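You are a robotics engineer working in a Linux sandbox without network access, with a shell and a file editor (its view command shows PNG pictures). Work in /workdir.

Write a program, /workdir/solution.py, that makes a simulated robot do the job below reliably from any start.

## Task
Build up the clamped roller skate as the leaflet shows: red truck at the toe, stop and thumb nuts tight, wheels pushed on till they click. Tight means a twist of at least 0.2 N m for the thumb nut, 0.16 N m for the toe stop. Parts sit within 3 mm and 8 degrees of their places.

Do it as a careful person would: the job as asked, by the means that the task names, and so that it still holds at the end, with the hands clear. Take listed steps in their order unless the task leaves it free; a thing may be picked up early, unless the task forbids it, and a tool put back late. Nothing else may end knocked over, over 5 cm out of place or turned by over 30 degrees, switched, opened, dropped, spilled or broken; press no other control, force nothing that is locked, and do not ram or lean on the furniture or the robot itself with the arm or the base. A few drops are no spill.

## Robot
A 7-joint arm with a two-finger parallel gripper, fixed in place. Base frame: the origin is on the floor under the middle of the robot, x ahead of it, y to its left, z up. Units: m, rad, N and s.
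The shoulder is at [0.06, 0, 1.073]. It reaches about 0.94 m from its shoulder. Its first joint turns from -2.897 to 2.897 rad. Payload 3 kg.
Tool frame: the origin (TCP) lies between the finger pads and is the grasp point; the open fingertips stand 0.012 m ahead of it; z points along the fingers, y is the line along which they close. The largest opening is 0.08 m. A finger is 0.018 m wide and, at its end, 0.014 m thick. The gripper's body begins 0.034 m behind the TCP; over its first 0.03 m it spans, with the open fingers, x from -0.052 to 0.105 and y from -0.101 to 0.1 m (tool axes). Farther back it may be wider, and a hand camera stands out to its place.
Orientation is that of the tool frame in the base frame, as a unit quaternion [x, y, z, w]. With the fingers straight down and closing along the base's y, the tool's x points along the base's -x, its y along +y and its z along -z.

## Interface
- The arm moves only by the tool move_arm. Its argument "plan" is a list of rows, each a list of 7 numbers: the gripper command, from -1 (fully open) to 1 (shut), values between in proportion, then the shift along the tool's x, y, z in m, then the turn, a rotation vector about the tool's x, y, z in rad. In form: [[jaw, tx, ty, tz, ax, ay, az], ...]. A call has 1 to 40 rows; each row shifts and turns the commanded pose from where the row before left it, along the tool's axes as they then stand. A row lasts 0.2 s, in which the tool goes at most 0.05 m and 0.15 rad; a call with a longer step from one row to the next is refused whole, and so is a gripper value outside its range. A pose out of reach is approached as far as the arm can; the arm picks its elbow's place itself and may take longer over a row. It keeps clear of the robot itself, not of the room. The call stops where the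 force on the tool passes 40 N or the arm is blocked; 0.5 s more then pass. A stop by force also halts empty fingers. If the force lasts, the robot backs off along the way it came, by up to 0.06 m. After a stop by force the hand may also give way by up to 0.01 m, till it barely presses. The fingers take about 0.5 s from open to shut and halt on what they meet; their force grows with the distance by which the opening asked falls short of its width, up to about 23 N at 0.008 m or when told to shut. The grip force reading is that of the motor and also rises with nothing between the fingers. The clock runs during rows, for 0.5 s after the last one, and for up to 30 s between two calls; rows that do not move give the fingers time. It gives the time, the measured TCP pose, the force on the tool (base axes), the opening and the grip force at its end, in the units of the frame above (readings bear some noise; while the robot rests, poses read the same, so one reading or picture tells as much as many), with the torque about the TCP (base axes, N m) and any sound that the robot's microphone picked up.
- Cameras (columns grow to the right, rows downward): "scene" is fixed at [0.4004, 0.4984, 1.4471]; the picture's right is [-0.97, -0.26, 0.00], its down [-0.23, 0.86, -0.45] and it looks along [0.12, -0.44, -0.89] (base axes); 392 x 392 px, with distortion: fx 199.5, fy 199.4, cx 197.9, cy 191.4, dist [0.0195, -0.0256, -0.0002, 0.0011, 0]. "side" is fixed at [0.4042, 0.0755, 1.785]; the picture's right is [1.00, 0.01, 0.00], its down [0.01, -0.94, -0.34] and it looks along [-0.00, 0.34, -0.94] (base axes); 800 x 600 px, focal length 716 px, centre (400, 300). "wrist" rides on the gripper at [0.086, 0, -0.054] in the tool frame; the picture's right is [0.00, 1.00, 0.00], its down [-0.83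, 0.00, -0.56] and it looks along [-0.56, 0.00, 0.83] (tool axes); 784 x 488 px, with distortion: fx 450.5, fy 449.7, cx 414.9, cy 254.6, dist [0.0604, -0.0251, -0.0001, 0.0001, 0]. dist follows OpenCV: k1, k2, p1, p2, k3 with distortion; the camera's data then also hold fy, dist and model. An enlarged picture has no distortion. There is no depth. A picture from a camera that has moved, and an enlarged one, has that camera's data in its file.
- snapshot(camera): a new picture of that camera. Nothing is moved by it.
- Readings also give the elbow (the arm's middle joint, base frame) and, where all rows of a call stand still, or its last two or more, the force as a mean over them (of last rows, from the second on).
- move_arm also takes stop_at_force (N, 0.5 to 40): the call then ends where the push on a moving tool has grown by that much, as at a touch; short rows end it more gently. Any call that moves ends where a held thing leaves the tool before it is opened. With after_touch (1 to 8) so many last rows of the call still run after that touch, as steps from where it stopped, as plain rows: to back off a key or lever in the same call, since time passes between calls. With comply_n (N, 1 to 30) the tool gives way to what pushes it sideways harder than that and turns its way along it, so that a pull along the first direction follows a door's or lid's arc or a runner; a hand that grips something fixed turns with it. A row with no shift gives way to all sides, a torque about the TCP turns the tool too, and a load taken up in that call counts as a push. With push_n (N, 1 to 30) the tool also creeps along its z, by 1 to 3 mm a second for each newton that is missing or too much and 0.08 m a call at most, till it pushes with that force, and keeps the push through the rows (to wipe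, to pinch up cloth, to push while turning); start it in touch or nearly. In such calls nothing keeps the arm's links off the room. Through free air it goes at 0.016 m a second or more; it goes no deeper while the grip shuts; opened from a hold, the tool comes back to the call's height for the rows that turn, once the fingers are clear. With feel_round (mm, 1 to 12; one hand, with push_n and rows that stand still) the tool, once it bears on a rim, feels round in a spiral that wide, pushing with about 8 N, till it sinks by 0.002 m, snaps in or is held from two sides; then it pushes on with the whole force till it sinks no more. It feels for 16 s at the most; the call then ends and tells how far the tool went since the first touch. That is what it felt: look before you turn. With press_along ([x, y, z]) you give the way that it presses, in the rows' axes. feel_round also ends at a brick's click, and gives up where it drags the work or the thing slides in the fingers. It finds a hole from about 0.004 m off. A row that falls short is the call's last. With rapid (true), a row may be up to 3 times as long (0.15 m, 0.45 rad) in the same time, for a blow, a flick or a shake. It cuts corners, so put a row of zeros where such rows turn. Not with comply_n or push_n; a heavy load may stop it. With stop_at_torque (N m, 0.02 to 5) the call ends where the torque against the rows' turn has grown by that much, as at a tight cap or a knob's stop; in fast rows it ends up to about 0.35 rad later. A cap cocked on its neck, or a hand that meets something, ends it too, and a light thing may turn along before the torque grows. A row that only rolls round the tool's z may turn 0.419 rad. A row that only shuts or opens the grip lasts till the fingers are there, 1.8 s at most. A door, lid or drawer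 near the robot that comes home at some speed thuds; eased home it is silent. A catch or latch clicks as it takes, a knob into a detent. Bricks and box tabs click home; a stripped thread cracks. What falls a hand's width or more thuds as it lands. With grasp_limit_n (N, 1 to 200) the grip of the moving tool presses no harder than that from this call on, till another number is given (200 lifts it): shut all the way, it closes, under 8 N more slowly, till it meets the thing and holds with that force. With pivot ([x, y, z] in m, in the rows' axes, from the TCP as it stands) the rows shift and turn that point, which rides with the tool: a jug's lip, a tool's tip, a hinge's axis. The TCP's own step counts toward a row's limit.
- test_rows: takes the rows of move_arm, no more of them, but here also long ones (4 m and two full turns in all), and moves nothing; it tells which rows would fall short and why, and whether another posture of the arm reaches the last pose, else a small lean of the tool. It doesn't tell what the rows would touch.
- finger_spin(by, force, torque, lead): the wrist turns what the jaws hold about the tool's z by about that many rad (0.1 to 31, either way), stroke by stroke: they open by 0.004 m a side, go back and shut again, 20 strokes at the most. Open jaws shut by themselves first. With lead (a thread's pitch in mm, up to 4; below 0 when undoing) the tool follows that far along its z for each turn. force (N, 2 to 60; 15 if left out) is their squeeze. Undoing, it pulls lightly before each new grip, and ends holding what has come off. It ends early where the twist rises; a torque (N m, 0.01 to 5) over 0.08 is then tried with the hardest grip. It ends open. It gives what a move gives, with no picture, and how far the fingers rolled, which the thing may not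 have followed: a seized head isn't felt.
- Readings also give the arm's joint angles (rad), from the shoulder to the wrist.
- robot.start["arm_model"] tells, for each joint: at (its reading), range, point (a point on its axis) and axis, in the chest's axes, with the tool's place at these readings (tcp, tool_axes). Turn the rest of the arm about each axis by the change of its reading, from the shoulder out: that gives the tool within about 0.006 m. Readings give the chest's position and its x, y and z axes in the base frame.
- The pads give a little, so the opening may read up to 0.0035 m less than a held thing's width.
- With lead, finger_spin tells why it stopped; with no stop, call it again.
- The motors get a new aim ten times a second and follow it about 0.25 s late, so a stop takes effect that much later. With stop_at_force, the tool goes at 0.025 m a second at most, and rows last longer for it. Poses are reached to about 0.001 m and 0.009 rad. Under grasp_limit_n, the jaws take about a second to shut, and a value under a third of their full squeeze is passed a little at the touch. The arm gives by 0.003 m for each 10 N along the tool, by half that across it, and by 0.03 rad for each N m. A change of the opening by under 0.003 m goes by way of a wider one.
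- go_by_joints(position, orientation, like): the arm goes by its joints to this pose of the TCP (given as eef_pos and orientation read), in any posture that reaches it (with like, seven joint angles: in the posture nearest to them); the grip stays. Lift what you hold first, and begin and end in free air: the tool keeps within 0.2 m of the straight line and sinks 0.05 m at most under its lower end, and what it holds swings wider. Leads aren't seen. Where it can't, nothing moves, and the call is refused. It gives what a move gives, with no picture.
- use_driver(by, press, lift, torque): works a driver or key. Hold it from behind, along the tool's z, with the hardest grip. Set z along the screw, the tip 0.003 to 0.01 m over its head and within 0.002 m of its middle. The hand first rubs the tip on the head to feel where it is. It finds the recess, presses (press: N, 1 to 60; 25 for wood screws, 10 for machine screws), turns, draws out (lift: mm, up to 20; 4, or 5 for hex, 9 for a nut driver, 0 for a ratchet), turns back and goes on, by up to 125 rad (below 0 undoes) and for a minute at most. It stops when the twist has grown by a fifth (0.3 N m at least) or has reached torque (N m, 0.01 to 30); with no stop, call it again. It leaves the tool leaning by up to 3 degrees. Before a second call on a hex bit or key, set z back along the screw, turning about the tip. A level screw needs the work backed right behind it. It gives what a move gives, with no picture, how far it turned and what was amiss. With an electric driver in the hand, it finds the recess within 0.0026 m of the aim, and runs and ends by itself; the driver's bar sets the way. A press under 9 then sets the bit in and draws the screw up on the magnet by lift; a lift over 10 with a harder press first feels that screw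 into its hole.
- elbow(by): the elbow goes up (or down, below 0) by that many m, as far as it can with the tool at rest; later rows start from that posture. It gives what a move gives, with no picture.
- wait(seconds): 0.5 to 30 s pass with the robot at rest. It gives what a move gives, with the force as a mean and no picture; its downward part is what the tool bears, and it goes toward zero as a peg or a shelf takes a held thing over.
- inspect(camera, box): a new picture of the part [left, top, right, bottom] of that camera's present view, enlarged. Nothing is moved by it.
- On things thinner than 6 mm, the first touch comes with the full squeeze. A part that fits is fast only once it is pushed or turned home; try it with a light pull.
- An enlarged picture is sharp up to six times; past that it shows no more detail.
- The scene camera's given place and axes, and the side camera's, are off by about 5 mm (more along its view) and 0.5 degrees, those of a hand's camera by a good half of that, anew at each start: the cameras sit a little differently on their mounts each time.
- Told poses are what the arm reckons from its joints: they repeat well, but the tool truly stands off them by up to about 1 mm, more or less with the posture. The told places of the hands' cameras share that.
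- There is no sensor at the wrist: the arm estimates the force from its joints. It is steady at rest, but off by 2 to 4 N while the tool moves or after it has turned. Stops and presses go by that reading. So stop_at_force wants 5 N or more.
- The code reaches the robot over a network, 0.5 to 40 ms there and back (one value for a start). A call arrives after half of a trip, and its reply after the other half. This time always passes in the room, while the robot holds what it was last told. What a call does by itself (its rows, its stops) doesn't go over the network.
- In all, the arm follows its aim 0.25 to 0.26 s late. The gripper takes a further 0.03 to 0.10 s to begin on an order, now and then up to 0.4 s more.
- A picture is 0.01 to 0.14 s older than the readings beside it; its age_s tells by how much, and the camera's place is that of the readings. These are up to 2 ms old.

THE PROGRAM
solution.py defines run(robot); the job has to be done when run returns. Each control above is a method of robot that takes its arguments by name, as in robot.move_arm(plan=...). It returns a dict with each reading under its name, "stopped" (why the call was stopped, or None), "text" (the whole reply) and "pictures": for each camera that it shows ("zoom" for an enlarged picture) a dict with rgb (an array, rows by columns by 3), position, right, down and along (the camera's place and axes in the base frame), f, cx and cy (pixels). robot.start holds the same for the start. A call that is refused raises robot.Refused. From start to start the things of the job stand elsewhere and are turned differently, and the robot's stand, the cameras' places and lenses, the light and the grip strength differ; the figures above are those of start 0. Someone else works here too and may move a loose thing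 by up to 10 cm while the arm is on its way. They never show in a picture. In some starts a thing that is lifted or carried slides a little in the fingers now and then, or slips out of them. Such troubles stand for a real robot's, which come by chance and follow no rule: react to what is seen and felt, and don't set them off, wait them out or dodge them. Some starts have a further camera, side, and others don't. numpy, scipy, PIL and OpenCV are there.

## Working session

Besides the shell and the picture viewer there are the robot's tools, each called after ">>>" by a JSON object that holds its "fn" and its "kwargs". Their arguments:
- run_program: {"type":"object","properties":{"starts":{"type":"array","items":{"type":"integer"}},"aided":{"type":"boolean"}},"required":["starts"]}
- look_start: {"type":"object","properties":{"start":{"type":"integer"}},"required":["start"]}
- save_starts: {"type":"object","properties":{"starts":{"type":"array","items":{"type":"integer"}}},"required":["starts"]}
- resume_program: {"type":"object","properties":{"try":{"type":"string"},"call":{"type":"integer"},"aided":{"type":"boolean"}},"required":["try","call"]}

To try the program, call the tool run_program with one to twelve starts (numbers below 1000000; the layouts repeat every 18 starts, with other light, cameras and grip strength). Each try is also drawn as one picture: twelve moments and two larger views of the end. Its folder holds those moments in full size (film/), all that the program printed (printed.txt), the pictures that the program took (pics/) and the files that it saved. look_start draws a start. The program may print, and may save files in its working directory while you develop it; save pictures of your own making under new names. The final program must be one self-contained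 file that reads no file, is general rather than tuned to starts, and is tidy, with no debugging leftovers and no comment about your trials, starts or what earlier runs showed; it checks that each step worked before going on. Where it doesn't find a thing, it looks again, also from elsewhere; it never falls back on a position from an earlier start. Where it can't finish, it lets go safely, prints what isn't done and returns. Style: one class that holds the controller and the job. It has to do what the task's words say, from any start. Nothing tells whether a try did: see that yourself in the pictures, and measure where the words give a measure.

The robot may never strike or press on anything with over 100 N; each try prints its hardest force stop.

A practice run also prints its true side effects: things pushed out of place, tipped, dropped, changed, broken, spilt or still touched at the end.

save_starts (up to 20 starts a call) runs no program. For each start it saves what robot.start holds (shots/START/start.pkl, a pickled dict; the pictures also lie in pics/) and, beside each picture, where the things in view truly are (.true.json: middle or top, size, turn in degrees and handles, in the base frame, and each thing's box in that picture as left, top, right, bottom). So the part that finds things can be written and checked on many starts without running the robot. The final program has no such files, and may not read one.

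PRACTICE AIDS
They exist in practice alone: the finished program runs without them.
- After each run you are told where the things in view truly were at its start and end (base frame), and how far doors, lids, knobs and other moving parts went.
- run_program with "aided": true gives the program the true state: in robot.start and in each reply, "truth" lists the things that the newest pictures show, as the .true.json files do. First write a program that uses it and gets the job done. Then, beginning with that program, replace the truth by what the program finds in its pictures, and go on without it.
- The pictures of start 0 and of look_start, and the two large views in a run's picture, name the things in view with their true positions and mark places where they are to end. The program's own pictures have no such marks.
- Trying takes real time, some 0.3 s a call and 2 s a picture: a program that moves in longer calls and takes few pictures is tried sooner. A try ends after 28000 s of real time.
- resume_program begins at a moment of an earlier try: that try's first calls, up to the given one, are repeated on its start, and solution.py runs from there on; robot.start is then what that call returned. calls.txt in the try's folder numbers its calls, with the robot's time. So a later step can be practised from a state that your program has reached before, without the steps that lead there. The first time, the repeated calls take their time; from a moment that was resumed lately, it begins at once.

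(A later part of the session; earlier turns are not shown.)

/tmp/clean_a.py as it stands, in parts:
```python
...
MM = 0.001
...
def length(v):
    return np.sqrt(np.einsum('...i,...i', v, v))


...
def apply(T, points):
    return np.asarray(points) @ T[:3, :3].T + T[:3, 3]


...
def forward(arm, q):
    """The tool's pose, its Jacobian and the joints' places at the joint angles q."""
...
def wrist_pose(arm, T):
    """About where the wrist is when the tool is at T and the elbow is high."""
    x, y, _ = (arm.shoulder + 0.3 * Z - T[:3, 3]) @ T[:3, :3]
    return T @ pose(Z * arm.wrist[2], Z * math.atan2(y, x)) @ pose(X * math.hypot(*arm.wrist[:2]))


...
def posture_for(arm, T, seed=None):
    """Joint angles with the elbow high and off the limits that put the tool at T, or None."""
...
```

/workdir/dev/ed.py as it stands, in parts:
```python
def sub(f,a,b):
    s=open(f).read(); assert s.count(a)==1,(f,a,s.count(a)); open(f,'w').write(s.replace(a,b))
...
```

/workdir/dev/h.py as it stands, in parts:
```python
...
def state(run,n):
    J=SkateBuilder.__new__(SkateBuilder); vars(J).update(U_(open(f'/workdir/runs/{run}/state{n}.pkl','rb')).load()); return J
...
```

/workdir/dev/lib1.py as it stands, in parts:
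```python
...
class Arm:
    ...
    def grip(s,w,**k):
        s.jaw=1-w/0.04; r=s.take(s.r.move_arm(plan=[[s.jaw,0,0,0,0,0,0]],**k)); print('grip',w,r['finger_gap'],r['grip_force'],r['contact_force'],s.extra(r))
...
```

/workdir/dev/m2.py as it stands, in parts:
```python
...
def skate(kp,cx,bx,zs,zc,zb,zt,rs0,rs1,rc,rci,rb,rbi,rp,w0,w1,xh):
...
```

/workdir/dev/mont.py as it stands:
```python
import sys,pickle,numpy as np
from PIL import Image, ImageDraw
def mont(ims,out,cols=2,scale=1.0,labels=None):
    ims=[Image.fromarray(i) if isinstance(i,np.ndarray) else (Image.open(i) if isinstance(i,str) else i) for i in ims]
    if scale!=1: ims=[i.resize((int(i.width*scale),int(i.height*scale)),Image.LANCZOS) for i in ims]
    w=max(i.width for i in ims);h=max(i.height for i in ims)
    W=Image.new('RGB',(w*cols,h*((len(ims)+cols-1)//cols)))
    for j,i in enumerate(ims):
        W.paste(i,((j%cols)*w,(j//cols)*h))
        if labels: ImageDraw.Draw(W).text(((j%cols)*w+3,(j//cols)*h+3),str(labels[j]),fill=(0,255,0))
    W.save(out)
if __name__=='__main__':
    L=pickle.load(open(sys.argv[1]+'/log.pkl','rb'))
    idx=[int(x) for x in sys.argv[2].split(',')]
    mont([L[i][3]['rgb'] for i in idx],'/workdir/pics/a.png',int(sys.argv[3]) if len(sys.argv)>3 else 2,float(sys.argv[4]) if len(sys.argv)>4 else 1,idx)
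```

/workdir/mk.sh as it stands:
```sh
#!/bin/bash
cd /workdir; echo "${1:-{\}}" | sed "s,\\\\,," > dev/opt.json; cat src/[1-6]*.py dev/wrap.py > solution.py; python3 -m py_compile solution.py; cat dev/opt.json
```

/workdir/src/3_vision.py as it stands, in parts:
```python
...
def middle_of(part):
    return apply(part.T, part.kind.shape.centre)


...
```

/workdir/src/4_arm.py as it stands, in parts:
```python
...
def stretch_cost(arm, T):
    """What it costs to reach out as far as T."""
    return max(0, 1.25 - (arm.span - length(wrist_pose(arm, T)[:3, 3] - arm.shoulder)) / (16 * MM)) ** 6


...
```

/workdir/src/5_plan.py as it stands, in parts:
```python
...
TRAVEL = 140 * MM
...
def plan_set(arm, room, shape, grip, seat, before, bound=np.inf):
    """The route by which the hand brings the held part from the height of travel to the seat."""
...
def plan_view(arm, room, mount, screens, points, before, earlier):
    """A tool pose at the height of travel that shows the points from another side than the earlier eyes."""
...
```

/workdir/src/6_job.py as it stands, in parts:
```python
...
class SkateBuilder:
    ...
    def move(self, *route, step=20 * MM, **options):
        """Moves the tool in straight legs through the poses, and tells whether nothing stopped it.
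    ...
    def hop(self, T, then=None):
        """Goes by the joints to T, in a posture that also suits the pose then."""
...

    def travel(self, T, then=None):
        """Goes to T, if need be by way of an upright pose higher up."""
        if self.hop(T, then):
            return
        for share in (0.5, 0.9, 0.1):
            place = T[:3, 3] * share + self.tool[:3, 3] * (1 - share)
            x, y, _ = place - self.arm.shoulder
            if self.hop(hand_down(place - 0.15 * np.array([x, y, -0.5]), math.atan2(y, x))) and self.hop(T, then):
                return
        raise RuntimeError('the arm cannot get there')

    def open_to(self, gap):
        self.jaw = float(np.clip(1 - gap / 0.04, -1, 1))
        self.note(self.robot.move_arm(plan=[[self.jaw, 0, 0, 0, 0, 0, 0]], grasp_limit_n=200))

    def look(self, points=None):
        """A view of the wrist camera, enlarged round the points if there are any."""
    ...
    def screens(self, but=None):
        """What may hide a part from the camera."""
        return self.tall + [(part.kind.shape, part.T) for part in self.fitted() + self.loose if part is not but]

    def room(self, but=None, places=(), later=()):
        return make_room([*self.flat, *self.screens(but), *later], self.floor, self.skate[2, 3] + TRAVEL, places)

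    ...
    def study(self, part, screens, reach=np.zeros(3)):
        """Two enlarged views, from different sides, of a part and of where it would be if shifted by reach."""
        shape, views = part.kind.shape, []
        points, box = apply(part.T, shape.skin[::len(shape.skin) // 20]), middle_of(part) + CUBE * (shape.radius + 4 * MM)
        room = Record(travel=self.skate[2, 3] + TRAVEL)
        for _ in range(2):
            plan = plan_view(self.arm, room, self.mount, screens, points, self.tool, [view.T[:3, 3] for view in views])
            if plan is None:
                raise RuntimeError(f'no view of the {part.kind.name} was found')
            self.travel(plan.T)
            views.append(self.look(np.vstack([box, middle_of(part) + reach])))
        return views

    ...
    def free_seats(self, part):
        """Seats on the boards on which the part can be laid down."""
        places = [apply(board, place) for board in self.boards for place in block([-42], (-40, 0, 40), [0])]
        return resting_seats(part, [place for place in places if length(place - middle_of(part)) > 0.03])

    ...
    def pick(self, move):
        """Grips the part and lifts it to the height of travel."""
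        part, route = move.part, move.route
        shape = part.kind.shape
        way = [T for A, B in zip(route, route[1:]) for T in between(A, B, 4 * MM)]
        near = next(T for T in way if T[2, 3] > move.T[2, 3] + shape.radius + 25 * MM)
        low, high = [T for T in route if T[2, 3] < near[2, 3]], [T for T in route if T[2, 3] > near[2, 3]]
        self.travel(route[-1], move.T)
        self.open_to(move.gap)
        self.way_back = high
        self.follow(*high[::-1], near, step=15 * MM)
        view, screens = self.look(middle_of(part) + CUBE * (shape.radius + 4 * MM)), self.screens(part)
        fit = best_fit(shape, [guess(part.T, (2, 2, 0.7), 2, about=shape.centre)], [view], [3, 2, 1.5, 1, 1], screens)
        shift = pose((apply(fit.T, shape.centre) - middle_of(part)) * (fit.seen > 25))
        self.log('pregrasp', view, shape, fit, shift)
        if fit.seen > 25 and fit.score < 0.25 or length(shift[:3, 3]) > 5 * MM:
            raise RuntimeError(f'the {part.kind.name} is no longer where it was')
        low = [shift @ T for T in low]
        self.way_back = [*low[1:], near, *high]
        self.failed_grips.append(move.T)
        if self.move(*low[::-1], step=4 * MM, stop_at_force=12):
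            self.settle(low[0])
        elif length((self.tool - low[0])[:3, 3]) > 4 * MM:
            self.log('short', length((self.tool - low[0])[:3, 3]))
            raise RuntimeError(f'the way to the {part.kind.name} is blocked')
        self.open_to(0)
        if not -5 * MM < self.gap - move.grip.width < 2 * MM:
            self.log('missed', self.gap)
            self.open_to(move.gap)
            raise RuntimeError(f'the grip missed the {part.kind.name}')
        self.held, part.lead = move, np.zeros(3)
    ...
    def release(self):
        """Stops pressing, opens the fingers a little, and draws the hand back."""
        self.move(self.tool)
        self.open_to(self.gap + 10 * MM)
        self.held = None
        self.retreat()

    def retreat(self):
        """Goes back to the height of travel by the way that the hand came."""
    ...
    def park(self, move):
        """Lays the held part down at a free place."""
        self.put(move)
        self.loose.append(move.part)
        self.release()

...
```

```bash
cd /workdir; sed -n 331,640p src/6*.py; cat dev/wrap.py
```

```text
                if put is None:
                    raise RuntimeError(f'the {part.kind.name} has slid in the fingers')
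            elif self.enter(error @ T, move, put.drop):
                part.T = error @ put.goal
                return
            else:
                self.follow(self.way_back[0], step=5 * MM, stop_at_force=20)
        raise RuntimeError(f'the {part.kind.name} does not go on')

    def enter(self, T, move, drop):
        """Guides the held part over the mouth of its seat and on toward T. Tells whether it went on."""
        seat, shape = move.seat, move.part.kind.shape

        def at(way):
            return pose(seat.off * way) @ T

        def way_left():
            self.check_hold()
            return (self.tool[:3, 3] - T[:3, 3]) @ seat.off

        self.follow(at(seat.entry + 7 * MM), step=10 * MM)
        self.settle(at(seat.entry + 2.5 * MM))
        self.way_back.insert(0, at(seat.entry + 7 * MM))
        self.clicked = False
        caught = max(drop + 1.5 * MM, seat.entry - 3 * MM)
        self.move(at(max(drop - MM, seat.entry - 7 * MM)), step=1.2 * MM, stop_at_force=10)
        if way_left() > caught and seat.host:
            self.log('blocked', way_left(), seat.entry)
            self.move(self.tool)
            self.note(self.robot.move_arm(plan=[[self.jaw, 0, 0, 0, 0, 0, 0]] * 5, push_n=8, feel_round=4,
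                                          press_along=(-seat.off @ self.tool[:3, :3]).tolist()))
            self.log('felt', way_left(), length((at(way_left()) - self.tool)[:3, 3]))
            if way_left() > caught or length((at(way_left()) - self.tool)[:3, 3]) > 5 * MM:
                return False
        if way_left() > drop + MM or MM < drop - way_left() and drop > 0:
            self.move(pose(seat.off * (drop + 0.3 * MM - way_left())) @ self.tool, step=3 * MM, stop_at_force=12)
        self.log('entered', way_left(), drop)
        if not seat.host or seat.entry < 5 * MM:
            return True
        if shape is WHEEL:
            return self.push_home(seat.off, way_left())
        return way_left() < max(seat.drop, drop) + 2.5 * MM and self.give(self.tool[:3, 1], 6) < 3.3 * MM

    def check_hold(self):
        if self.gap < self.held.grip.width - 6 * MM or 'left the tool' in (self.reply['stopped'] or ''):
            raise RuntimeError(f'the {self.held.part.kind.name} has slipped out')

    def give(self, way, force):
        """How far the held part gives way, out of 5 mm, to a light push in that direction."""
        self.move(self.tool)
        home = self.tool
        self.move(pose(way * 5 * MM) @ home, step=1.5 * MM, stop_at_force=force)
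        self.check_hold()
        gave = (self.tool - home)[:3, 3] @ way
        self.log('gave', gave)
        self.move(home)
        return gave

    def push_home(self, off, left):
        """Pushes the held wheel along its axle, and tells whether it has clicked, or else bears a light pull."""
        start = self.tool
        for force in (18, 30):
            self.move(pose(-off * (left + force * 0.7 * MM)) @ start, step=1.5 * MM, stop_at_force=force)
            self.check_hold()
            home = left + (self.tool - start)[:3, 3] @ off < 3 * MM
            self.log('push', left + (self.tool - start)[:3, 3] @ off, self.clicked)
            if home and self.clicked:
                return True
        return home and self.give(off, 6) < 1.5 * MM

    def release(self):
        """Stops pressing, opens the fingers a little, and draws the hand back."""
        self.move(self.tool)
        self.open_to(self.gap + 10 * MM)
        self.held = None
        self.retreat()

    def retreat(self):
        """Goes back to the height of travel by the way that the hand came."""
        way = [T for T in self.way_back if T[2, 3] > self.tool[2, 3] - 4 * MM]
        if way:
            self.follow(way[0], step=8 * MM, stop_at_force=20)
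        if way[1:]:
            self.follow(*way[1:])
        self.way_back = []

    def park(self, move):
        """Lays the held part down at a free place."""
        self.put(move)
        self.loose.append(move.part)
        self.release()

    def way_out(self, part):
        """A free way along the bench to a place where the part can easily be gripped, or None."""
        room, solid, middle = self.room(part), solid_of(part.kind.shape), middle_of(part)
        ways = [heading(yaw * DEG) * far * MM for yaw, far in product(range(0, 360, 10), (60, 95))]
        for way in sorted(ways, key=lambda way: length(middle + way - self.arm.shoulder) + length(way) / 2):
            moved = make_part(part.kind, pose(way) @ part.T)
            free = all(clearances(room, pose(Z * 5 * MM) @ T, solid).min() > 3 * MM for T in between(part.T, moved.T, 10 * MM)[1:])
            if free and apply(inv(self.skate), middle + way)[0] > -0.14 and self.plan(moved, self.free_seats(moved)[:1], 6):
                return way
        return None

    def draw_out(self, part):
        """Draws a part that no grip reaches into the open, with the stem of a loose truck hooked into its hole."""
        trucks, hole = [other for other in self.loose if other.kind.shape is TRUCK], middle_of(part)
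        way = self.way_out(part) if trucks and part.kind.width < 30 * MM and abs(part.T[2, 2]) > 0.95 else None
        if way is None:
            return
        truck = min(trucks, key=lambda truck: length(middle_of(truck) - hole - way))
        self.loose = [other for other in self.loose if other is not part]
        room = self.room(truck, [hole, hole + way])
        hooks = [plan_hook(self.arm, room, truck.kind, end, side, hole, way) for end, side in product((90, -90), (1, -1))]
        self.log('hooks', *(str(round(hook.cost, 1)) for hook in hooks))
        self.loose.append(part)
        hook, move = self.fetch_hook(truck, sorted((hook for hook in hooks if hook.cost < 6), key=lambda hook: hook.cost))
        self.put(move)
        T = hook.goal @ inv(move.grip.held)
        self.follow(pose(HOVER) @ T, step=5 * MM, stop_at_force=12)
        self.settle(pose(HOVER) @ T)
        self.move(T, step=1.5 * MM, stop_at_force=8)
        self.log('hooked', (self.tool - T)[2, 3])
        self.move(pose(way) @ self.tool, step=5 * MM, stop_at_force=12)
        part.T = pose(way) @ part.T
        self.let_go()
        self.locate(part)

    def fetch_hook(self, truck, hooks):
        """Picks the truck up for one of the hooks, if need be after laying it down in another attitude."""
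        for attitude in range(4 * bool(hooks)):
            self.locate(truck)
            for hook in hooks:
                move = self.plan(truck, [hook.seat], 20, grips=hook.grips)
                if move:
                    self.pick(move)
                    return hook, move
            self.shift(truck, self.free_seats(truck)[attitude:])
        raise RuntimeError(f'the {truck.kind.name} cannot serve as a hook')

    def shift(self, part, seats):
        """Lays a loose part on one of the seats, and tells whether there was a way to."""
        move = self.plan(part, seats)
        if move:
            self.pick(move)
            self.park(move)
        return bool(move)

    def fetch(self, kind, seat):
        """Picks up a part of that kind in a grip that suits the seat, and returns the move.
        A part that cannot go there directly is laid down elsewhere first."""
        for _ in range(4):
            parts = sorted(of_kind(self.loose, kind), key=lambda part: length(middle_of(part) - seat.poses[0][:3, 3]))
            if not parts:
                raise RuntimeError(f'no {kind.name} was found')
            if not parts[0].lead.any():
                self.locate(parts[0])
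            move = self.best_move(parts[0], seat)
            if move is None:
                self.draw_out(parts[0])
                raise RuntimeError(f'no grip on the {kind.name} was found')
            self.pick(move)
            if move.seat is seat:
                return move
            self.park(move)
        raise RuntimeError(f'the {kind.name} cannot be brought to its place')

    def let_go(self):
        """Lays down what the hand still holds, and leaves the hand open at the height of travel."""
        move = self.held
        try:
            if move and self.gap > move.grip.width - 6 * MM:
                self.retreat()
                for move.seat in self.free_seats(move.part):
                    move.put = plan_set(self.arm, self.room(), move.part.kind.shape, move.grip, move.seat, self.tool)
                    if move.put:
                        return self.park(move)
                self.way_back = move.route[1:]
                self.travel(move.route[-1], move.T)
                self.move(*move.route[::-1], step=4 * MM, stop_at_force=8)
        except RuntimeError as trouble:
            print(f'laying down the {move.part.kind.name}: {trouble}')
        if self.held:
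            self.release()
        self.retreat()

    # ------------------------------------------------------------------------------------- the steps

    def goal_of(self, step):
        return (step.host.part.T if step.host else self.skate) @ step.T

    def seat_of(self, step):
        host = step.host.part if step.host else Record(kind=Record(shape=SKATE), T=self.skate)
        return make_seat(self.goal_of(step) @ pose(Z * step.thread), step.entry - step.thread, host, step.drop,
                         step.kind.shape is not TRUCK)

    def prepare(self):
        """Finds everything, and moves parts away from the skate that would be out of reach once others are fitted."""
        if not self.boards:
            self.find_skate()
        self.survey()
        for part in list(self.loose):
            if abs(apply(inv(self.skate), middle_of(part))[1]) < 0.13 and part.kind.shape is not WHEEL:
                last = max(k for k, step in enumerate(self.steps) if step.kind is part.kind)
                later = [(step.kind.shape, self.goal_of(step)) for step in self.steps[:last]]
                move = self.best_move(part, self.seat_of(self.steps[last]), later)
                if not move or not move.seat.host:
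                    self.locate(part)
                    if not self.shift(part, self.free_seats(part)):
                        self.draw_out(part)

    def install(self, step, again):
        """Does a step, or what an earlier try has left undone of it."""
        placed = again and self.examine(step)
        if again:
            self.survey()
        if not placed and not (step.thread and step.part):
            self.bring(step)
        if step.thread:
            self.screw_down(step)
        if not self.examine(step):
            raise RuntimeError(f'the {step.kind.name} is not in its place')

    def bring(self, step):
        """Sets a part on its seat. One that is caught on the way there is taken off and set anew."""
        if step.host:
            self.measure_host(step.host.part)
        seat = self.seat_of(step)
        if step.part:
            part, step.part = step.part, None
            x, y, way = apply(inv(seat.poses[0]), part.T[:3, 3])
            part.lead = seat.off * (step.entry + 4 * MM - way) * (math.hypot(x, y) < 5 * MM)
            self.loose.append(part)
        move = self.fetch(step.kind, seat)
        self.put(move)
        step.part = move.part
        self.release()

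    def measure_host(self, part):
        """Measures how a fitted truck stands now."""
        screens = self.screens(part)
        fit = best_fit(TRUCK, [guess(part.T, 1, 2)], self.study(part, screens), [2.5, 2, 1.5, 1, 1], screens)
        if fit.score > 0.27:
            part.T = fit.T

    def screw_down(self, step):
        """Turns a part that stands on its thread until it is tight."""
        goal = self.goal_of(step)
        left, place = np.clip((step.part.T - goal)[2, 3], 0, step.thread), apply(goal, Z * (step.kind.band[1] + MM))
        toward = place - self.arm.shoulder
        end = hand_down(place, np.arctan2(toward[1], toward[0]) + 45 * DEG)
        self.travel(raised(self.room(), end), end)
        self.way_back = [self.tool]
        self.open_to(step.kind.width + 16 * MM)
        self.follow(pose(Z * (left + 20 * MM)) @ end, step=15 * MM)
        self.follow(pose(Z * left) @ end, step=4 * MM, stop_at_force=14)
        for n in range(8):
            self.settle(frame(place + Z * max(left - 3 * n * MM, 2.5 * MM), -Z, self.tool[:3, 0]))
            turning = self.note(self.robot.finger_spin(by=15, force=15, torque=step.torque, lead=1.25))
            self.way_back = [raised(self.room(), self.tool)]
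            if not turning:
                break
        why = self.reply['stopped'] or 'it keeps turning'
        self.open_to(step.kind.width + 16 * MM)
        self.retreat()
        if 'torque' not in why:
            raise RuntimeError(f'the {step.kind.name} is not tight: {why}')

    def attempt(self, name, action):
        """Tries an action, which is told whether it was tried before, and tells whether it got done."""
        for n in range(TRIES):
            try:
                self.let_go()
                action(n > 0)
                return True
            except (RuntimeError, self.robot.Refused) as trouble:
                print(f'{name}: {trouble}')
                self.log('!!', trouble)
        return False

    def build(self):
        self.attempt('looking round', lambda again: self.prepare())
        left = list(self.steps)
        while left and self.boards and self.attempt(left[0].name, lambda again: self.install(left[0], again)):
            left.pop(0)
        self.attempt('letting go', lambda again: None)
        print('Not done: ' + ', '.join(step.name for step in left) if left else 'The skate is built up.')


def run(robot):
    SkateBuilder(robot).build()

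# ---- dev wrapper
import pickle, os, time, json
cv2.setNumThreads(1); np.set_printoptions(suppress=True,linewidth=200,precision=1)
OPT=json.load(open('/workdir/dev/opt.json'))
def _draw(v,shape,T,img):
    sh=Record(**{**vars(shape),'grain':.0012}); P,_=contour(sh,apply(inv(T),v.T[:3,3]))
    for u in project(v,apply(T,P)):
        if abs(u).max()<5000: cv2.circle(img,(int(u[0]*16),int(u[1]*16)),20,(0,255,0),-1,cv2.LINE_AA,4)
    return img
class Count:
    def __init__(s,r): s.r=r; s.n=0; s.start=r.start; s.Refused=r.Refused; s.t=0
    def __getattr__(s,k):
        def f(**a):
            try: r=getattr(s.r,k)(**a)
            except s.Refused as e: LOG.write(f'    refused after #{s.n} {k} {str(e)[:60]}\n'); raise
            s.n+=1; s.t=r.get('time_s',s.t)
            if r.get('stopped') or r.get('heard'): LOG.write(f"    #{s.n} {k} {(r.get('stopped') or '').replace('stopped in ','').replace('the force on the tool','F').replace('changed by as much as was asked','grew').split(';')[0][:50]} {r.get('heard') or ''}\n")
            return r
        return f
LOG=open('log.txt','w',buffering=1)
SH={id(v):k for k,v in list(globals().items()) if isinstance(v,Record) and hasattr(v,'pieces')}
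class P_(pickle.Pickler):
    def persistent_id(s,o):
        if isinstance(o,Record):
            if id(o) in SH: return SH[id(o)]
            for k,v in KINDS.items():
                if v is o: return 'K'+k
class U_(pickle.Unpickler):
    def persistent_load(s,k): return KINDS[k[1:]] if k[1:] in KINDS else globals()[k]
class Dev(SkateBuilder):
    k=0
    def log(s,tag,*a):
        if tag=='!!': LOG.write(f"!! #{s.robot.n} {str(a[0])[:70]}\n")
        elif a and isinstance(a[0],(list,Record)):
            V,shape,fit,D=a; V=V if isinstance(V,list) else [V]; s.k+=1
            im=np.hstack([cv2.resize(_draw(v,shape,fit.T,v.rgb.copy()),(588,366),interpolation=cv2.INTER_AREA) for v in V])
            cv2.imwrite(f'{s.k:03d}_{tag}.jpg',im[...,::-1])
            P_(open(f'{s.k:03d}_{tag}.pkl','wb')).dump(dict(V=[Record(**{**vars(v),'blurs':{},'rgb':cv2.imencode('.jpg',v.rgb,[1,95])[1]}) for v in V],shape=shape,T=fit.T,D=D,screens=s.screens(),S=s.skate,gains=s.gains))
            r=rotvec_of(D)/DEG
            LOG.write(f"  {s.k:03d} {tag} {SH[id(shape)]} s{fit.score:.2f} c{getattr(fit,'colour',0):.2f} d{(apply(D,shape.centre*(tag=='locate'))-shape.centre*(tag=='locate'))*1000} r{r if tag!='locate' else round(angle(D[:3,2],Z)/DEG)}\n")
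        else: LOG.write(f"  {tag} "+' '.join(f'{x*1000:.1f}' if isinstance(x,float) else str(x).replace('\n',' | ')[:OPT.get('text',400)] for x in a)+'\n')
    def survey(s):
        n=s.robot.n; super().survey(); LOG.write(f"  survey {len(s.loose)}+{len(s.fitted())} in {s.robot.n-n} calls; low: "+' '.join(f"{p.kind.name[:4]}{(apply(inv(s.skate),middle_of(p))*1000).round().astype(int).tolist()}{p.score:.2f}" for p in s.loose if p.score<p.kind.sure+.03)+'\n')
    def pick(s,m):
        LOG.write(f"  pick {m.part.kind.name} at {(apply(inv(s.skate),middle_of(m.part))*1000).round()} t{angle(m.part.T[:3,2],Z)/DEG:.0f} {'park ' if m.seat.host is None else ''}c{m.cost:.1f} lean {angle(m.T[:3,2],-Z)/DEG:.0f}/{angle(m.put.T[:3,2],-Z)/DEG:.0f} {m.values.round().astype(int).tolist()}\n")
        super().pick(m); LOG.write(f"  gap {s.gap*1000:.1f} of {m.grip.width*1000:.1f}\n")
    def install(s,step,again):
        k=[x is step for x in s.steps].index(True)
        if k<getattr(s,'skip',0): return
        LOG.write(f"== {k} {step.name} call {s.robot.n} t={s.robot.t:.0f} cpu={time.process_time():.0f}\n")
        if not s.held: P_(open(f'state{s.robot.n}.pkl','wb')).dump({a:v for a,v in vars(s).items() if a not in('robot','reply','first_views')}|{'skip':k,'again':again})
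        if k==0 and not again: P_(open('first.pkl','wb')).dump([Record(**{**vars(v),'blurs':{}}) for v in s.first_views])
        if OPT.get('stop')==k: raise SystemExit
        again=again or vars(s).pop('again',False)
        return super().install(step,again)
def run(robot):
    R=Count(robot)
    if OPT.get('resume'):
        d,n=OPT['resume']; J=Dev.__new__(Dev); vars(J).update(U_(open(f'/workdir/runs/{d}/state{n}.pkl','rb')).load()); J.robot=R; R.n=n
        J.first_views=U_(open(f'/workdir/runs/{d}/first.pkl','rb')).load(); J.note(robot.start); J.prepare=lambda:None
    else: J=Dev(R)
    try: J.build()
    except SystemExit: pass
    LOG.write(f"end call {R.n} t={R.t:.0f} cpu={time.process_time():.0f}\n")
```

```bash
cd /workdir; ls runs | tail -12; d=$(ls -d runs/024_*5412* | head -1); echo $d; tail -60 $d/log.txt; cat dev/h.py | head -60
```

```text
023_start5405
023_start5406
023_start5407
023_start5408
023_start5409
023_start5411
024_start5410
024_start5412
024_start5414
024_start5415
024_start5416
024_start5417
runs/024_start5412
== 14 wheel on the red truck call 548 t=1342 cpu=99
  073 locate WHEEL s0.89 c0.81 d[ 0.  -0.6  0.2] r0
  pick wheel at [-132. -150.  -94.] t90 c0.3 lean 9/1 [121, 90, 0, 0, 8, 0]
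  074 pregrasp WHEEL s0.88 c0.00 d[-0.3 -0.1  0.4] r[0. 0. 0.]
  gap 55.1 of 56.0
  075 inhand WHEEL s0.77 c0.00 d[0.3 0.  0. ] r[-0.3 -0.   0. ]
  076 host TRUCK s0.61 c0.00 d[ 0.2 -0.3  0.1] r[ 0.2 -0.1  0. ]
  entered 1.0 0.0
    #577 move_arm row 8: F grew snap
  push -0.4 True
  077 check WHEEL s0.82 c0.82 d[0.2 0.1 0.5] r[ 0.1  0.3 -0.1]
== 15 wheel on the silver truck call 585 t=1404 cpu=103
  078 locate WHEEL s0.76 c0.82 d[ 0.1  0.2 -0. ] r0
  pick wheel at [-128. -230.  -93.] t90 c0.3 lean 1/1 [271, 90, 0, 0, 8, 0]
  079 pregrasp WHEEL s0.88 c0.00 d[-0.3  0.1  0.1] r[0. 0. 0.]
  gap 54.7 of 56.0
  080 inhand WHEEL s0.76 c0.00 d[-0.2 -0.  -0.3] r[0.2 0.4 0. ]
  081 host TRUCK s0.49 c0.00 d[-0.6  0.5  0.1] r[ 0.2 -0.4 -1.2]
    #613 move_arm  snap
  entered -0.1 0.0
    #614 move_arm row 7: F grew 
  push -0.2 True
  082 check WHEEL s0.73 c0.84 d[ 0.  -0.8  0. ] r[0.6 1.4 0.2]
== 16 wheel on the silver truck call 622 t=1471 cpu=107
    refused after #626 go_by_joints it found no way there; nothing moved
    refused after #627 go_by_joints it found no way there; nothing moved
    refused after #628 go_by_joints it found no way there; nothing moved
    refused after #629 go_by_joints it found no way there; nothing moved
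!! #629 the arm cannot get there
== 16 wheel on the silver truck call 629 t=1484 cpu=108
  083 check WHEEL s0.14 c0.00 d[-0.1  0.1  0.7] r[0.2 0.2 0.1]
  survey 1+16 in 15 calls; low: 
    refused after #652 go_by_joints it found no way there; nothing moved
    refused after #653 go_by_joints it found no way there; nothing moved
    refused after #654 go_by_joints it found no way there; nothing moved
    refused after #655 go_by_joints it found no way there; nothing moved
!! #655 the arm cannot get there
== 16 wheel on the silver truck call 655 t=1523 cpu=111
  084 check WHEEL s0.13 c0.00 d[0.  0.5 3.8] r[ 0.2  0.  -0. ]
  survey 1+16 in 15 calls; low: 
    refused after #678 go_by_joints it found no way there; nothing moved
    refused after #679 go_by_joints it found no way there; nothing moved
    refused after #680 go_by_joints it found no way there; nothing moved
    refused after #681 go_by_joints it found no way there; nothing moved
!! #681 the arm cannot get there
== 16 wheel on the silver truck call 681 t=1564 cpu=113
  085 check WHEEL s0.13 c0.00 d[-0.2 -0.   1. ] r[ 1.3 -0.3  0.2]
  survey 1+16 in 15 calls; low: 
  086 locate WHEEL s0.68 c0.85 d[-0.4 -0.3  0.4] r0
  pick wheel at [-142.  254.  -93.] t90 c0.4 lean 3/1 [240, -90, 0, 0, 7, 0]
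  087 pregrasp WHEEL s0.84 c0.00 d[0.6 0.9 0.1] r[0. 0. 0.]
  gap 54.7 of 56.0
  088 inhand WHEEL s0.78 c0.00 d[-0.3  0.6  0.6] r[ 0.2 -0.1  0. ]
  089 host TRUCK s0.00 c0.00 d[0. 0. 0.] r[0. 0. 0.]
    #728 move_arm  snap
  entered 0.7 0.0
    #729 move_arm row 6: F grew 
  push 0.4 True
  090 check WHEEL s0.84 c0.80 d[0.5 0.2 0.2] r[-0.1  0.7 -0.3]
end call 737 t=1654 cpu=120
import os; os.environ['OMP_NUM_THREADS']='1'; os.environ['OPENBLAS_NUM_THREADS']='1'
import sys,pickle,glob,time; sys.path.insert(0,'/workdir/dev')
from mont import mont
for f in sorted(glob.glob('/workdir/src/[1-9]*.py')): exec(compile(open(f).read(),f,'exec'))
cv2.setNumThreads(1); np.set_printoptions(suppress=True,linewidth=200,precision=3)
def draw(v,shape,T,step=0.001,col=(0,255,0),img=None,r=10):
    img=v.rgb.copy() if img is None else img
    sh=Record(**{**vars(shape),'grain':step}); P,_=contour(sh,apply(inv(T),v.T[:3,3]))
    for u in project(v,apply(T,P)):
        if abs(u).max()<5000: cv2.circle(img,(int(u[0]*16),int(u[1]*16)),r,col,-1,cv2.LINE_AA,4)
    return img
RUNS=['runs/010_start0']+[f'runs/011_start{1800+k}' for k in range(1,10)]+[f'runs/012_start{1800+k}' for k in range(10,18)]
def load(k,tags=None):
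    d='/workdir/'+(RUNS[k] if isinstance(k,int) else k); L=pickle.load(open(d+'/log.pkl','rb')); S,c,M,things=pickle.load(open(d+'/cal.pkl','rb')); V=[]
    for tag,tool,gap,p,tr in L:
        if tags and (tag if isinstance(tag,str) else 'part') not in tags: continue
        p=dict(p); p['rgb']=cv2.imdecode(p['rgb'],1); v=make_view(p,c,tool,gap); v.tag=tag; V.append(v)
    return Record(S=S,c=c,M=M,things=things,V=V)
def ortho(V,F,xs,ys,cell):
    g=np.stack(np.meshgrid(np.arange(*xs,cell),np.arange(*ys,cell)[::-1],[0.]),-1)[:,:,0]*MM; P=apply(F,g); out=[]
    for v in V:
        uv=project(v,P); im=sample(v.rgb,uv).astype(np.float32); im[~inside(v,uv)|(uv[...,1]>385)&(abs(uv[...,0]-415)>170)]=np.nan; out.append(im)
    return out
def get_arm(n=0): return make_arm(pickle.load(open(f'/workdir/shots/{n}/start.pkl','rb')))
class U_(pickle.Unpickler):
    def persistent_load(s,k): return KINDS[k[1:]] if k[1:] in KINDS else globals()[k]
def rec(path):
    r=Record(**U_(open(glob.glob('/workdir/runs/'+path+'*.pkl')[0],'rb')).load())
    for v in r.V: v.rgb=cv2.imdecode(v.rgb,1)
    r.kind=next((k for k in KINDS.values() if k.shape is r.shape),None); r.floor=r.S[2,3]+TABLE*MM
    r.scr=[s for s in r.screens if not (s[0] is r.shape and length(apply(s[1],r.shape.centre)-apply(r.T,r.shape.centre))<.015)]
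    return r
def state(run,n):
    J=SkateBuilder.__new__(SkateBuilder); vars(J).update(U_(open(f'/workdir/runs/{run}/state{n}.pkl','rb')).load()); return J
def nearest(J,T,hand,but):
    out=[]
    for sh,P in [*J.flat,*J.screens(but)]:
        room=make_room([(sh,P)]); g=arm_gaps(J.arm,room,T,hand)
        if g.min()<.0099: out.append((next(k for k,v in globals().items() if v is sh and k.isupper()),(g*1000).round(1).tolist()))
    return out
```

```bash
cd /workdir; cat > dev/v12.py <<'E'
from h import *
J=state('024_start5412',622); part=J.loose[0]; print(middle_of(part), J.arm.limits.T)
shape=part.kind.shape; points=apply(part.T,shape.skin[::len(shape.skin)//20]); room=Record(travel=J.skate[2,3]+TRAVEL)
eyes=[];T0=J.tool
for _ in range(2):
    p=plan_view(J.arm,room,J.mount,J.screens(part),points,T0,eyes); eyes.append((p.T@J.mount)[:3,3]); T0=p.T
    q=posture_for(J.arm,p.T); print(p.T,q,forward(J.arm,q)[2])
E
python3 dev/v12.py; grep -l refused runs/02*/log.txt | xargs grep -c refused; sed -n 620,632p runs/024_start5412/calls.txt | cut -c1-300
```

```text
[0.025 0.322 0.776] [[-2.862 -1.728 -2.862  0.105 -2.862 -0.576 -3.648]
 [ 2.862  1.728  2.862  3.037  2.862  3.124  2.077]]
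[[ 1.    -0.     0.     0.091]
 [-0.    -1.     0.     0.321]
 [ 0.     0.    -1.     1.022]
 [ 0.     0.     0.     1.   ]] [ 1.473 -0.669 -0.     2.825  0.     0.985 -1.668] [[ 0.06  -0.     1.073]
 [ 0.06  -0.     1.073]
 [ 0.041 -0.195  1.321]
 [ 0.047 -0.131  1.372]
 [ 0.083  0.233  1.229]
 [ 0.083  0.233  1.229]
 [ 0.091  0.321  1.122]]
[[-0.94  -0.342  0.    -0.041]
 [-0.342  0.94   0.     0.299]
 [ 0.     0.    -1.     1.022]
 [ 0.     0.     0.     1.   ]] [ 1.897 -0.698  0.     2.844  0.     0.996  1.548] [[ 0.06  -0.     1.073]
 [ 0.06  -0.     1.073]
 [ 0.125 -0.193  1.315]
 [ 0.105 -0.133  1.368]
 [-0.013  0.215  1.229]
 [-0.013  0.215  1.229]
 [-0.041  0.298  1.122]]
12
620 1467.3 s inspect
621 1470.7 s go_by_joints
622 1470.7 s inspect
623 1476.5 s go_by_joints
624 1476.5 s inspect
625 1478.8 s go_by_joints
626 1478.8 s inspect
627 1482.0 s go_by_joints
628 1483.2 s go_by_joints
629 1484.3 s go_by_joints
630 1487.8 s go_by_joints
631 1487.8 s inspect
632 1492.3 s go_by_joints
```

```bash
cd /workdir; cat dev/ed.py; cat > dev/e30.py <<'E'
from ed import *
sub(J,'''    def travel(self, T, then=None):
        """Goes to T, if need be by way of an upright pose higher up."""
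        if self.hop(T, then):
            return
''','''    def hop_round(self, T, then=None):
        """Goes to T, if need be by way of an upright pose higher up, and tells whether it got there."""
        if self.hop(T, then):
            return True
''')
sub(J,'''and self.hop(T, then):
                return
        raise RuntimeError('the arm cannot get there')
''','''and self.hop(T, then):
                return True
        return False

    def travel(self, T, then=None):
        if not self.hop_round(T, then):
            raise RuntimeError('the arm cannot get there')
''')
sub(J,'''        shape, views = part.kind.shape, []
        points, box''','''        shape, views, eyes = part.kind.shape, [], []
        points, box''')
sub(J,'''        for _ in range(2):
            plan = plan_view(self.arm, room, self.mount, screens, points, self.tool, [view.T[:3, 3] for view in views])
            if plan is None:
                raise RuntimeError(f'no view of the {part.kind.name} was found')
            self.travel(plan.T)
            views.append(self.look(np.vstack([box, middle_of(part) + reach])))
        return views
''','''        while len(views) < 2:
            plan = plan_view(self.arm, room, self.mount, screens, points, self.tool, eyes)
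            if plan is None or len(eyes) > 6:
                raise RuntimeError(f'no view of the {part.kind.name} was found')
            eyes.append(plan.eye)
            if self.hop_round(plan.T):
                views.append(self.look(np.vstack([box, middle_of(part) + reach])))
        return views
''')
sub(J,'''        self.travel(route[-1], move.T)
        self.open_to(move.gap)
''','''        self.failed_grips.append(move.T)
        self.travel(route[-1], move.T)
        self.open_to(move.gap)
''')
sub(J,'''        self.failed_grips.append(move.T)
        if self.move(*low''','''        if self.move(*low''')
sub(J,'''        move = self.held
        try:
            if move and self.gap > move.grip.width - 6 * MM:
                self.retreat()
                for move.seat in self.free_seats(move.part):
                    move.put = plan_set(self.arm, self.room(), move.part.kind.shape, move.grip, move.seat, self.tool)
                    if move.put:
                        return self.park(move)
                self.way_back = move.route[1:]
                self.travel(move.route[-1], move.T)
                self.move(*move.route[::-1], step=4 * MM, stop_at_force=8)
        except RuntimeError as trouble:
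            print(f'laying down the {move.part.kind.name}: {trouble}')
        if self.held:
            self.release()
        self.retreat()
''','''        move = self.held
        for seat in self.free_seats(move.part) + [None] if move else []:
            try:
                if self.held and self.gap > move.grip.width - 6 * MM:
                    self.lay_down(move, seat)
            except RuntimeError as trouble:
                print(f'laying down the {move.part.kind.name}: {trouble}')
        if self.held:
            self.release()
        self.retreat()

    def lay_down(self, move, seat):
        """Lays the held part on the seat if there is a way to. Without a seat it goes back where it was taken."""
        self.retreat()
        if seat:
            move.seat, move.put = seat, plan_set(self.arm, self.room(), move.part.kind.shape, move.grip, seat, self.tool)
            if move.put:
                self.park(move)
        else:
            self.travel(move.route[-1], move.T)
            self.way_back = move.route[1:]
            self.move(*move.route[::-1], step=4 * MM, stop_at_force=8)
            self.release()
''')
sub(A,'''    """What it costs to reach out as far as T."""
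    return max(0, 1.25 - (arm.span - length(wrist_pose(arm, T)[:3, 3] - arm.shoulder)) / (16 * MM)) ** 6
''','''    """What it costs to reach out as far, or to fold up as tightly, as T needs."""
    far = length(wrist_pose(arm, T)[:3, 3] - arm.shoulder)
    return max(0, 1.25 - (arm.span - far) / (16 * MM)) ** 6 + max(0, (0.31 - far) / (30 * MM)) ** 2
''')
E
cd dev; python3 e30.py; cd ..; python3 dev/v12.py; ./mk.sh
```

```text
def sub(f,a,b):
    s=open(f).read(); assert s.count(a)==1,(f,a,s.count(a)); open(f,'w').write(s.replace(a,b))
def swap(f,a,b,new):
    s=open(f).read(); i=s.index(a); j=s.index(b,i) if b else len(s); open(f,'w').write(s[:i]+new+s[j:])
G,M,V,A,P,J=('/workdir/src/'+x+'.py' for x in ('1_geometry','2_models','3_vision','4_arm','5_plan','6_job'))
[0.025 0.322 0.776] [[-2.862 -1.728 -2.862  0.105 -2.862 -0.576 -3.648]
 [ 2.862  1.728  2.862  3.037  2.862  3.124  2.077]]
[[ 0.766  0.643  0.     0.076]
 [ 0.643 -0.766  0.     0.365]
 [ 0.     0.    -1.     1.022]
 [ 0.     0.     0.     1.   ]] [ 1.528 -0.506  0.     2.71   0.     0.937 -2.312] [[ 0.06  -0.     1.073]
 [ 0.06  -0.     1.073]
 [ 0.053 -0.153  1.35 ]
 [ 0.056 -0.081  1.39 ]
 [ 0.072  0.277  1.229]
 [ 0.072  0.277  1.229]
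 [ 0.076  0.365  1.122]]
[[-0.749  0.643  0.159 -0.079]
 [ 0.629  0.766 -0.134  0.408]
 [-0.208  0.    -0.978  1.023]
 [ 0.     0.     0.     1.   ]] [ 1.952 -0.186 -0.012  2.379 -0.114  1.135 -3.588] [[ 0.06  -0.     1.073]
 [ 0.06  -0.     1.073]
 [ 0.082 -0.054  1.384]
 [ 0.053  0.021  1.399]
 [-0.078  0.357  1.242]
 [-0.078  0.357  1.242]
 [-0.096  0.422  1.121]]
{}
```

>>> {"fn": "run_program", "kwargs": {"starts": [5416,7216]}}

```text
start 5416: the program ran to its end; ended at 2765 s after 1173 calls; force stops 0; side effects: none; picture: runs/025_start5416/film.png
truly, at the start (base frame, m): cushion washer middle [0.577, 0.396, 0.76], turned -45.0 degrees; blue barrel cushion middle [0.688, 0.49, 0.752], turned -173.0 degrees; silver skate truck middle [0.592, 0.489, 0.771], turned -45.0 degrees; yellow cone cushion middle [0.283, 0.435, 0.746], turned 107.0 degrees; cushion washer middle [0.538, 0.435, 0.76], turned -45.0 degrees; cushion washer middle [0.765, 0.176, 0.76], turned -45.0 degrees; blue barrel cushion middle [0.599, 0.322, 0.746], turned -174.0 degrees; red skate truck middle [0.858, 0.19, 0.771], turned -45.0 degrees; yellow cone cushion middle [0.802, 0.37, 0.746], turned -75.0 degrees; cushion washer middle [0.803, 0.137, 0.76], turned -45.0 degrees; thumb nut middle [0.525, 0.599, 0.748], turned 179.0 degrees; skate wheel middle [0.406, 0.36, 0.776], turned 45.0 degrees; skate wheel middle [0.463, 0.303, 0.776], turned 45.0 degrees; thumb nut middle [0.821, -0.026, 0.748], turned -84.0 degrees; skate wheel middle [0.671, 0.063, 0.776], turned 45.0 degrees; skate wheel middle [0.727, 0.006, 0.776], turned 45.0 degrees
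truly, at the end (base frame, m): cushion washer middle [0.633, 0.239, 0.882], turned -45.0 degrees; blue barrel cushion middle [0.632, 0.239, 0.89], turned -165.0 degrees; silver skate truck middle [0.62, 0.227, 0.9], turned 134.0 degrees; yellow cone cushion middle [0.633, 0.239, 0.909], turned 45.0 degrees; cushion washer middle [0.698, 0.305, 0.918], turned -85.0 degrees; cushion washer middle [0.699, 0.306, 0.882], turned -32.0 degrees; blue barrel cushion middle [0.698, 0.306, 0.89], turned -176.0 degrees; red skate truck middle [0.711, 0.317, 0.9], turned -46.0 degrees; yellow cone cushion middle [0.698, 0.305, 0.909], turned -3.0 degrees; cushion washer middle [0.633, 0.239, 0.918], turned -43.0 degrees; thumb nut middle [0.699, 0.305, 0.928], turned 165.0 degrees; skate wheel middle [0.574, 0.26, 0.914], turned -137.0 degrees; skate wheel middle [0.68, 0.364, 0.914], turned 44.0 degrees; thumb nut middle [0.632, 0.239, 0.928], turned -104.0 degrees; skate wheel middle [0.757, 0.285, 0.914], turned 44.0 degrees; skate wheel middle [0.651, 0.18, 0.914], turned 44.0 degrees
looking round: the silver truck is no longer where it was
looking round: the way to the red truck is blocked
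washer at the heel: the washer is no longer where it was
blue cushion at the toe: the blue cushion is no longer where it was
silver truck at the heel: no view of the silver truck was found
silver truck at the heel: no view of the silver truck was found
silver truck at the heel: no view of the silver truck was found
silver truck at the heel: no view of the silver truck was found
silver truck at the heel: no view of the silver truck was found
silver truck at the heel: no view of the silver truck was found
silver truck at the heel: no view of the silver truck was found
yellow cushion at the toe: the way to the yellow cushion is blocked
The skate is built up.

start 7216: the program ran to its end; ended at 1480 s after 589 calls; force stops 0; side effects: none; picture: runs/025_start7216/film.png
truly, at the start (base frame, m): cushion washer middle [0.577, 0.396, 0.76], turned -45.0 degrees; blue barrel cushion middle [0.688, 0.49, 0.752], turned -173.0 degrees; silver skate truck middle [0.592, 0.489, 0.771], turned -45.0 degrees; cushion washer middle [0.538, 0.435, 0.76], turned -45.0 degrees; cushion washer middle [0.765, 0.176, 0.76], turned -45.0 degrees; blue barrel cushion middle [0.599, 0.321, 0.746], turned -174.0 degrees; red skate truck middle [0.858, 0.19, 0.771], turned -45.0 degrees; yellow cone cushion middle [0.802, 0.37, 0.746], turned -75.0 degrees; cushion washer middle [0.803, 0.137, 0.76], turned -45.0 degrees; thumb nut middle [0.525, 0.599, 0.748], turned 179.0 degrees; skate wheel middle [0.406, 0.36, 0.776], turned 45.0 degrees; skate wheel middle [0.463, 0.303, 0.776], turned 45.0 degrees; thumb nut middle [0.821, -0.026, 0.748], turned -84.0 degrees; skate wheel middle [0.671, 0.063, 0.776], turned 45.0 degrees; skate wheel middle [0.727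, 0.006, 0.776], turned 45.0 degrees; toe stop middle [0.912, 0.091, 0.757], turned 146.0 degrees
truly, at the end (base frame, m): cushion washer middle [0.632, 0.239, 0.882], turned -39.0 degrees; blue barrel cushion middle [0.632, 0.239, 0.89], turned -171.0 degrees; silver skate truck middle [0.76, 0.069, 0.764], turned 27.0 degrees; cushion washer middle [0.538, 0.434, 0.76], turned -45.0 degrees; cushion washer middle [0.699, 0.305, 0.882], turned -57.0 degrees; blue barrel cushion middle [0.699, 0.306, 0.89], turned -172.0 degrees; red skate truck middle [0.711, 0.317, 0.899], turned -44.0 degrees; yellow cone cushion middle [0.73, 0.431, 0.746], turned -70.0 degrees; cushion washer middle [0.803, 0.137, 0.76], turned -45.0 degrees; thumb nut middle [0.525, 0.599, 0.748], turned 179.0 degrees; skate wheel middle [0.405, 0.358, 0.776], turned -135.0 degrees; skate wheel middle [0.461, 0.302, 0.776], turned -135.0 degrees; thumb nut middle [0.821, -0.026, 0.748], turned -84.0 degrees; skate wheel middle [0.671, 0.063, 0.776], turned 45.0 degrees; skate wheel middle [0.727, 0.005, 0.776], turned -136.0 degrees; toe stop middle [0.752, 0.358, 0.894], turned 156.0 degrees
looking round: the silver truck is no longer where it was
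silver truck at the heel: no grip on the silver truck was found
silver truck at the heel: no grip on the silver truck was found
silver truck at the heel: no grip on the silver truck was found
silver truck at the heel: no grip on the silver truck was found
silver truck at the heel: no grip on the silver truck was found
silver truck at the heel: no grip on the silver truck was found
silver truck at the heel: no grip on the silver truck was found
silver truck at the heel: no grip on the silver truck was found
Not done: silver truck at the heel, yellow cushion at the toe, yellow cushion at the heel, washer at the toe, washer at the heel, thumb nut at the toe, thumb nut at the heel, wheel on the red truck, wheel on the red truck, wheel on the silver truck, wheel on the silver truck
```

```bash
cd /workdir; grep -n -v "pregrasp\|inhand\|host \|entered\|gave\|  gap " runs/025_start7216/log.txt | cut -c1-170 | head -110
```

```text
1:  survey 17+0 in 15 calls; low: 
2:  001 locate CONE s0.84 c0.97 d[ 0.  -0.3  0.2] r2
3:  hooks 16.5 2.7 3.6 6.0
4:  002 locate TRUCK s0.54 c0.81 d[-0.4  0.4  1.5] r0
5:  pick silver truck at [100. 205. -98.] t0 park c0.9 lean 4/21 [-90, 0, 5, -18, -4, 7, 0]
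10:  005 locate TRUCK s0.55 c0.78 d[-1.2 -0.2 -1.8] r4
11:  pick silver truck at [ -43.  164. -109.] t21 park c1.3 lean 17/39 [-90, 0, 5, -19, -4, 7, 0]
16:  008 locate TRUCK s0.47 c0.70 d[ -2.8 -17.4 -27.1] r51
17:  pick silver truck at [ -43.  180. -107.] t32 park c2.6 lean 43/37 [90, 0, 4, 26, 53, 7, 0]
22:  011 locate TRUCK s0.26 c0.68 d[-8.9  3.2 16.9] r66
23:!! #114 the silver truck is no longer where it was
24:  survey 17+0 in 15 calls; low: wash[25, 205, -110]0.57
25:  012 locate CONE s0.82 c0.96 d[-0.3  0.6  1. ] r1
26:  hooks 23.1 1.8 2.7 7.2
27:  013 locate TRUCK s0.50 c0.81 d[ 0.1  0.4 -0.3] r1
28:  pick red truck at [  77. -194.  -99.] t1 park c2.3 lean 12/37 [90, -2, 7, 20, -12, 7, 0]
33:  016 locate TRUCK s0.53 c0.80 d[-1.1 -0.8 -2.3] r4
34:  pick red truck at [ -43.  244. -109.] t21 park c3.4 lean 26/37 [90, 24, 5, -36, 32, 7, 0]
39:  hooked 0.2
40:    refused after #190 go_by_joints it found no way there; nothing moved
43:  020 locate CONE s0.73 c0.96 d[-0.1  0.5 -1.2] r0
44:== 0 toe stop call 208 t=485 cpu=219
45:  021 locate STOP s0.47 c0.91 d[ 0.8 -0.6 -0.2] r9
46:  pick toe stop at [  47. -303. -113.] t4 c1.0 lean 26/23 [19, 23, 2, 0, 7, 0]
52:    #247 finger_spin the twist at the wrist rose to the torque asked fo 
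53:  025 check STOP s0.38 c0.97 d[ 0.1 -0.5 -0.6] r[ 0.6 -0.6  0.2]
54:== 1 washer at the toe call 253 t=661 cpu=223
55:  026 locate WASHER s0.53 c0.81 d[-0.3  0.2 -0.3] r179
56:  pick washer at [   2. -138. -109.] t2 c1.0 lean 15/15 [67, 15, 2, -1, 7, 0]
62:    #278 move_arm row 4: F grew 
64:  030 check WASHER s0.63 c0.87 d[ 0.1 -0.1  1.1] r[0.1 0.3 0.1]
65:== 2 washer at the heel call 287 t=712 cpu=226
66:  031 locate WASHER s0.53 c0.86 d[ 0.2  0.1 -0.4] r2
67:  pick washer at [  24.  150. -109.] t1 c0.6 lean 1/0 [105, 0, 0, 0, 7, 0]
73:    #313 move_arm row 4: F grew 
75:  035 check WASHER s0.73 c0.90 d[0.5 0.1 0.7] r[-0.5 -0.2  0.5]
76:== 3 blue cushion at the toe call 322 t=770 cpu=230
77:  036 locate BARREL s0.82 c0.80 d[-0.2  0.2  0.1] r2
78:  pick blue cushion at [ -12.   82. -123.] t0 c5.2 lean 14/13 [209, 13, 7, 5, 7, 17]
84:    #347 move_arm row 3: F grew 
86:  040 check BARREL s0.73 c0.91 d[ 1.  -0.5  0.3] r[ 0.6 -0.5 -0.3]
87:== 4 blue cushion at the heel call 356 t=838 cpu=243
88:  041 locate BARREL s0.58 c0.96 d[ 0.4 -1.  -0.2] r3
89:  pick blue cushion at [ 169.  138. -119.] t34 c1.7 lean 7/40 [92, 40, 8, -1, 7, 0]
95:    #379 move_arm row 4: F grew 
97:  045 check BARREL s0.74 c0.91 d[0.1 0.3 1.5] r[-0.1  0.1 -0.6]
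98:== 5 red truck at the toe call 388 t=891 cpu=247
99:  046 locate TRUCK s0.52 c0.79 d[-0.5 -2.1 -2.4] r3
100:  pick red truck at [ -42.  166. -109.] t22 c0.7 lean 9/12 [90, 0, 5, 19, 12, 7, 0]
106:    #414 move_arm row 4: F grew 
108:  050 check TRUCK s0.43 c0.77 d[ 0.8 -0.4  1.7] r[-0.4  1.9  0.4]
109:== 6 silver truck at the heel call 423 t=954 cpu=252
110:  051 locate TRUCK s0.54 c0.70 d[-0.5  0.  -0.7] r1
111:!! #427 no grip on the silver truck was found
112:== 6 silver truck at the heel call 427 t=964 cpu=318
113:  052 check TRUCK s0.20 c0.39 d[-0.2 -0.2  4.9] r[-0.4  0.4  0.4]
114:  survey 11+6 in 15 calls; low: 
115:  053 locate TRUCK s0.53 c0.70 d[-0.4 -0.1 -0.6] r1
116:!! #450 no grip on the silver truck was found
117:== 6 silver truck at the heel call 450 t=1037 cpu=402
118:  054 check TRUCK s0.16 c0.45 d[ 0.1 -0.1  4.8] r[ 0.6 -1.4 -0.3]
119:  survey 11+6 in 15 calls; low: thum[131, 329, -123]0.52
120:  055 locate TRUCK s0.43 c0.70 d[ 0.4  0.5 -0.2] r0
121:!! #473 no grip on the silver truck was found
122:== 6 silver truck at the heel call 473 t=1107 cpu=479
123:  056 check TRUCK s0.19 c0.41 d[-0.1  0.3  6.5] r[ 0.6 -0.   0.2]
124:  survey 11+6 in 15 calls; low: 
125:  057 locate TRUCK s0.47 c0.69 d[-1.  -0.3 -0.1] r0
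126:!! #496 no grip on the silver truck was found
127:== 6 silver truck at the heel call 496 t=1181 cpu=562
128:  058 check TRUCK s0.16 c0.44 d[0.1 0.6 0.3] r[ 0.6 -0.6  0.3]
129:  survey 11+6 in 15 calls; low: 
130:  059 locate TRUCK s0.51 c0.70 d[ 0.9  0.7 -1.4] r1
131:!! #519 no grip on the silver truck was found
132:== 6 silver truck at the heel call 519 t=1252 cpu=651
133:  060 check TRUCK s0.17 c0.44 d[ 0.3 -0.   4.2] r[ 0.8 -1.6 -0.2]
134:  survey 11+6 in 15 calls; low: silv[-77, -210, -106]0.42
135:  061 locate TRUCK s0.47 c0.70 d[ 0.3 -0.5 -0.6] r1
136:!! #542 no grip on the silver truck was found
137:== 6 silver truck at the heel call 542 t=1328 cpu=732
138:  062 check TRUCK s0.16 c0.45 d[0.1 0.  4. ] r[ 0.9 -1.3 -0.2]
139:  survey 11+6 in 15 calls; low: wash[24, 205, -109]0.55
140:  063 locate TRUCK s0.53 c0.71 d[-0.6 -0.5  0.2] r1
141:!! #565 no grip on the silver truck was found
142:== 6 silver truck at the heel call 565 t=1404 cpu=830
143:  064 check TRUCK s0.15 c0.45 d[-0.1 -0.2  4.4] r[ 0.4 -0.4 -0.2]
144:  survey 11+6 in 15 calls; low: 
145:  065 locate TRUCK s0.51 c0.70 d[-0.4 -0.2 -0.4] r1
146:!! #588 no grip on the silver truck was found
147:end call 588 t=1480 cpu=929
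```

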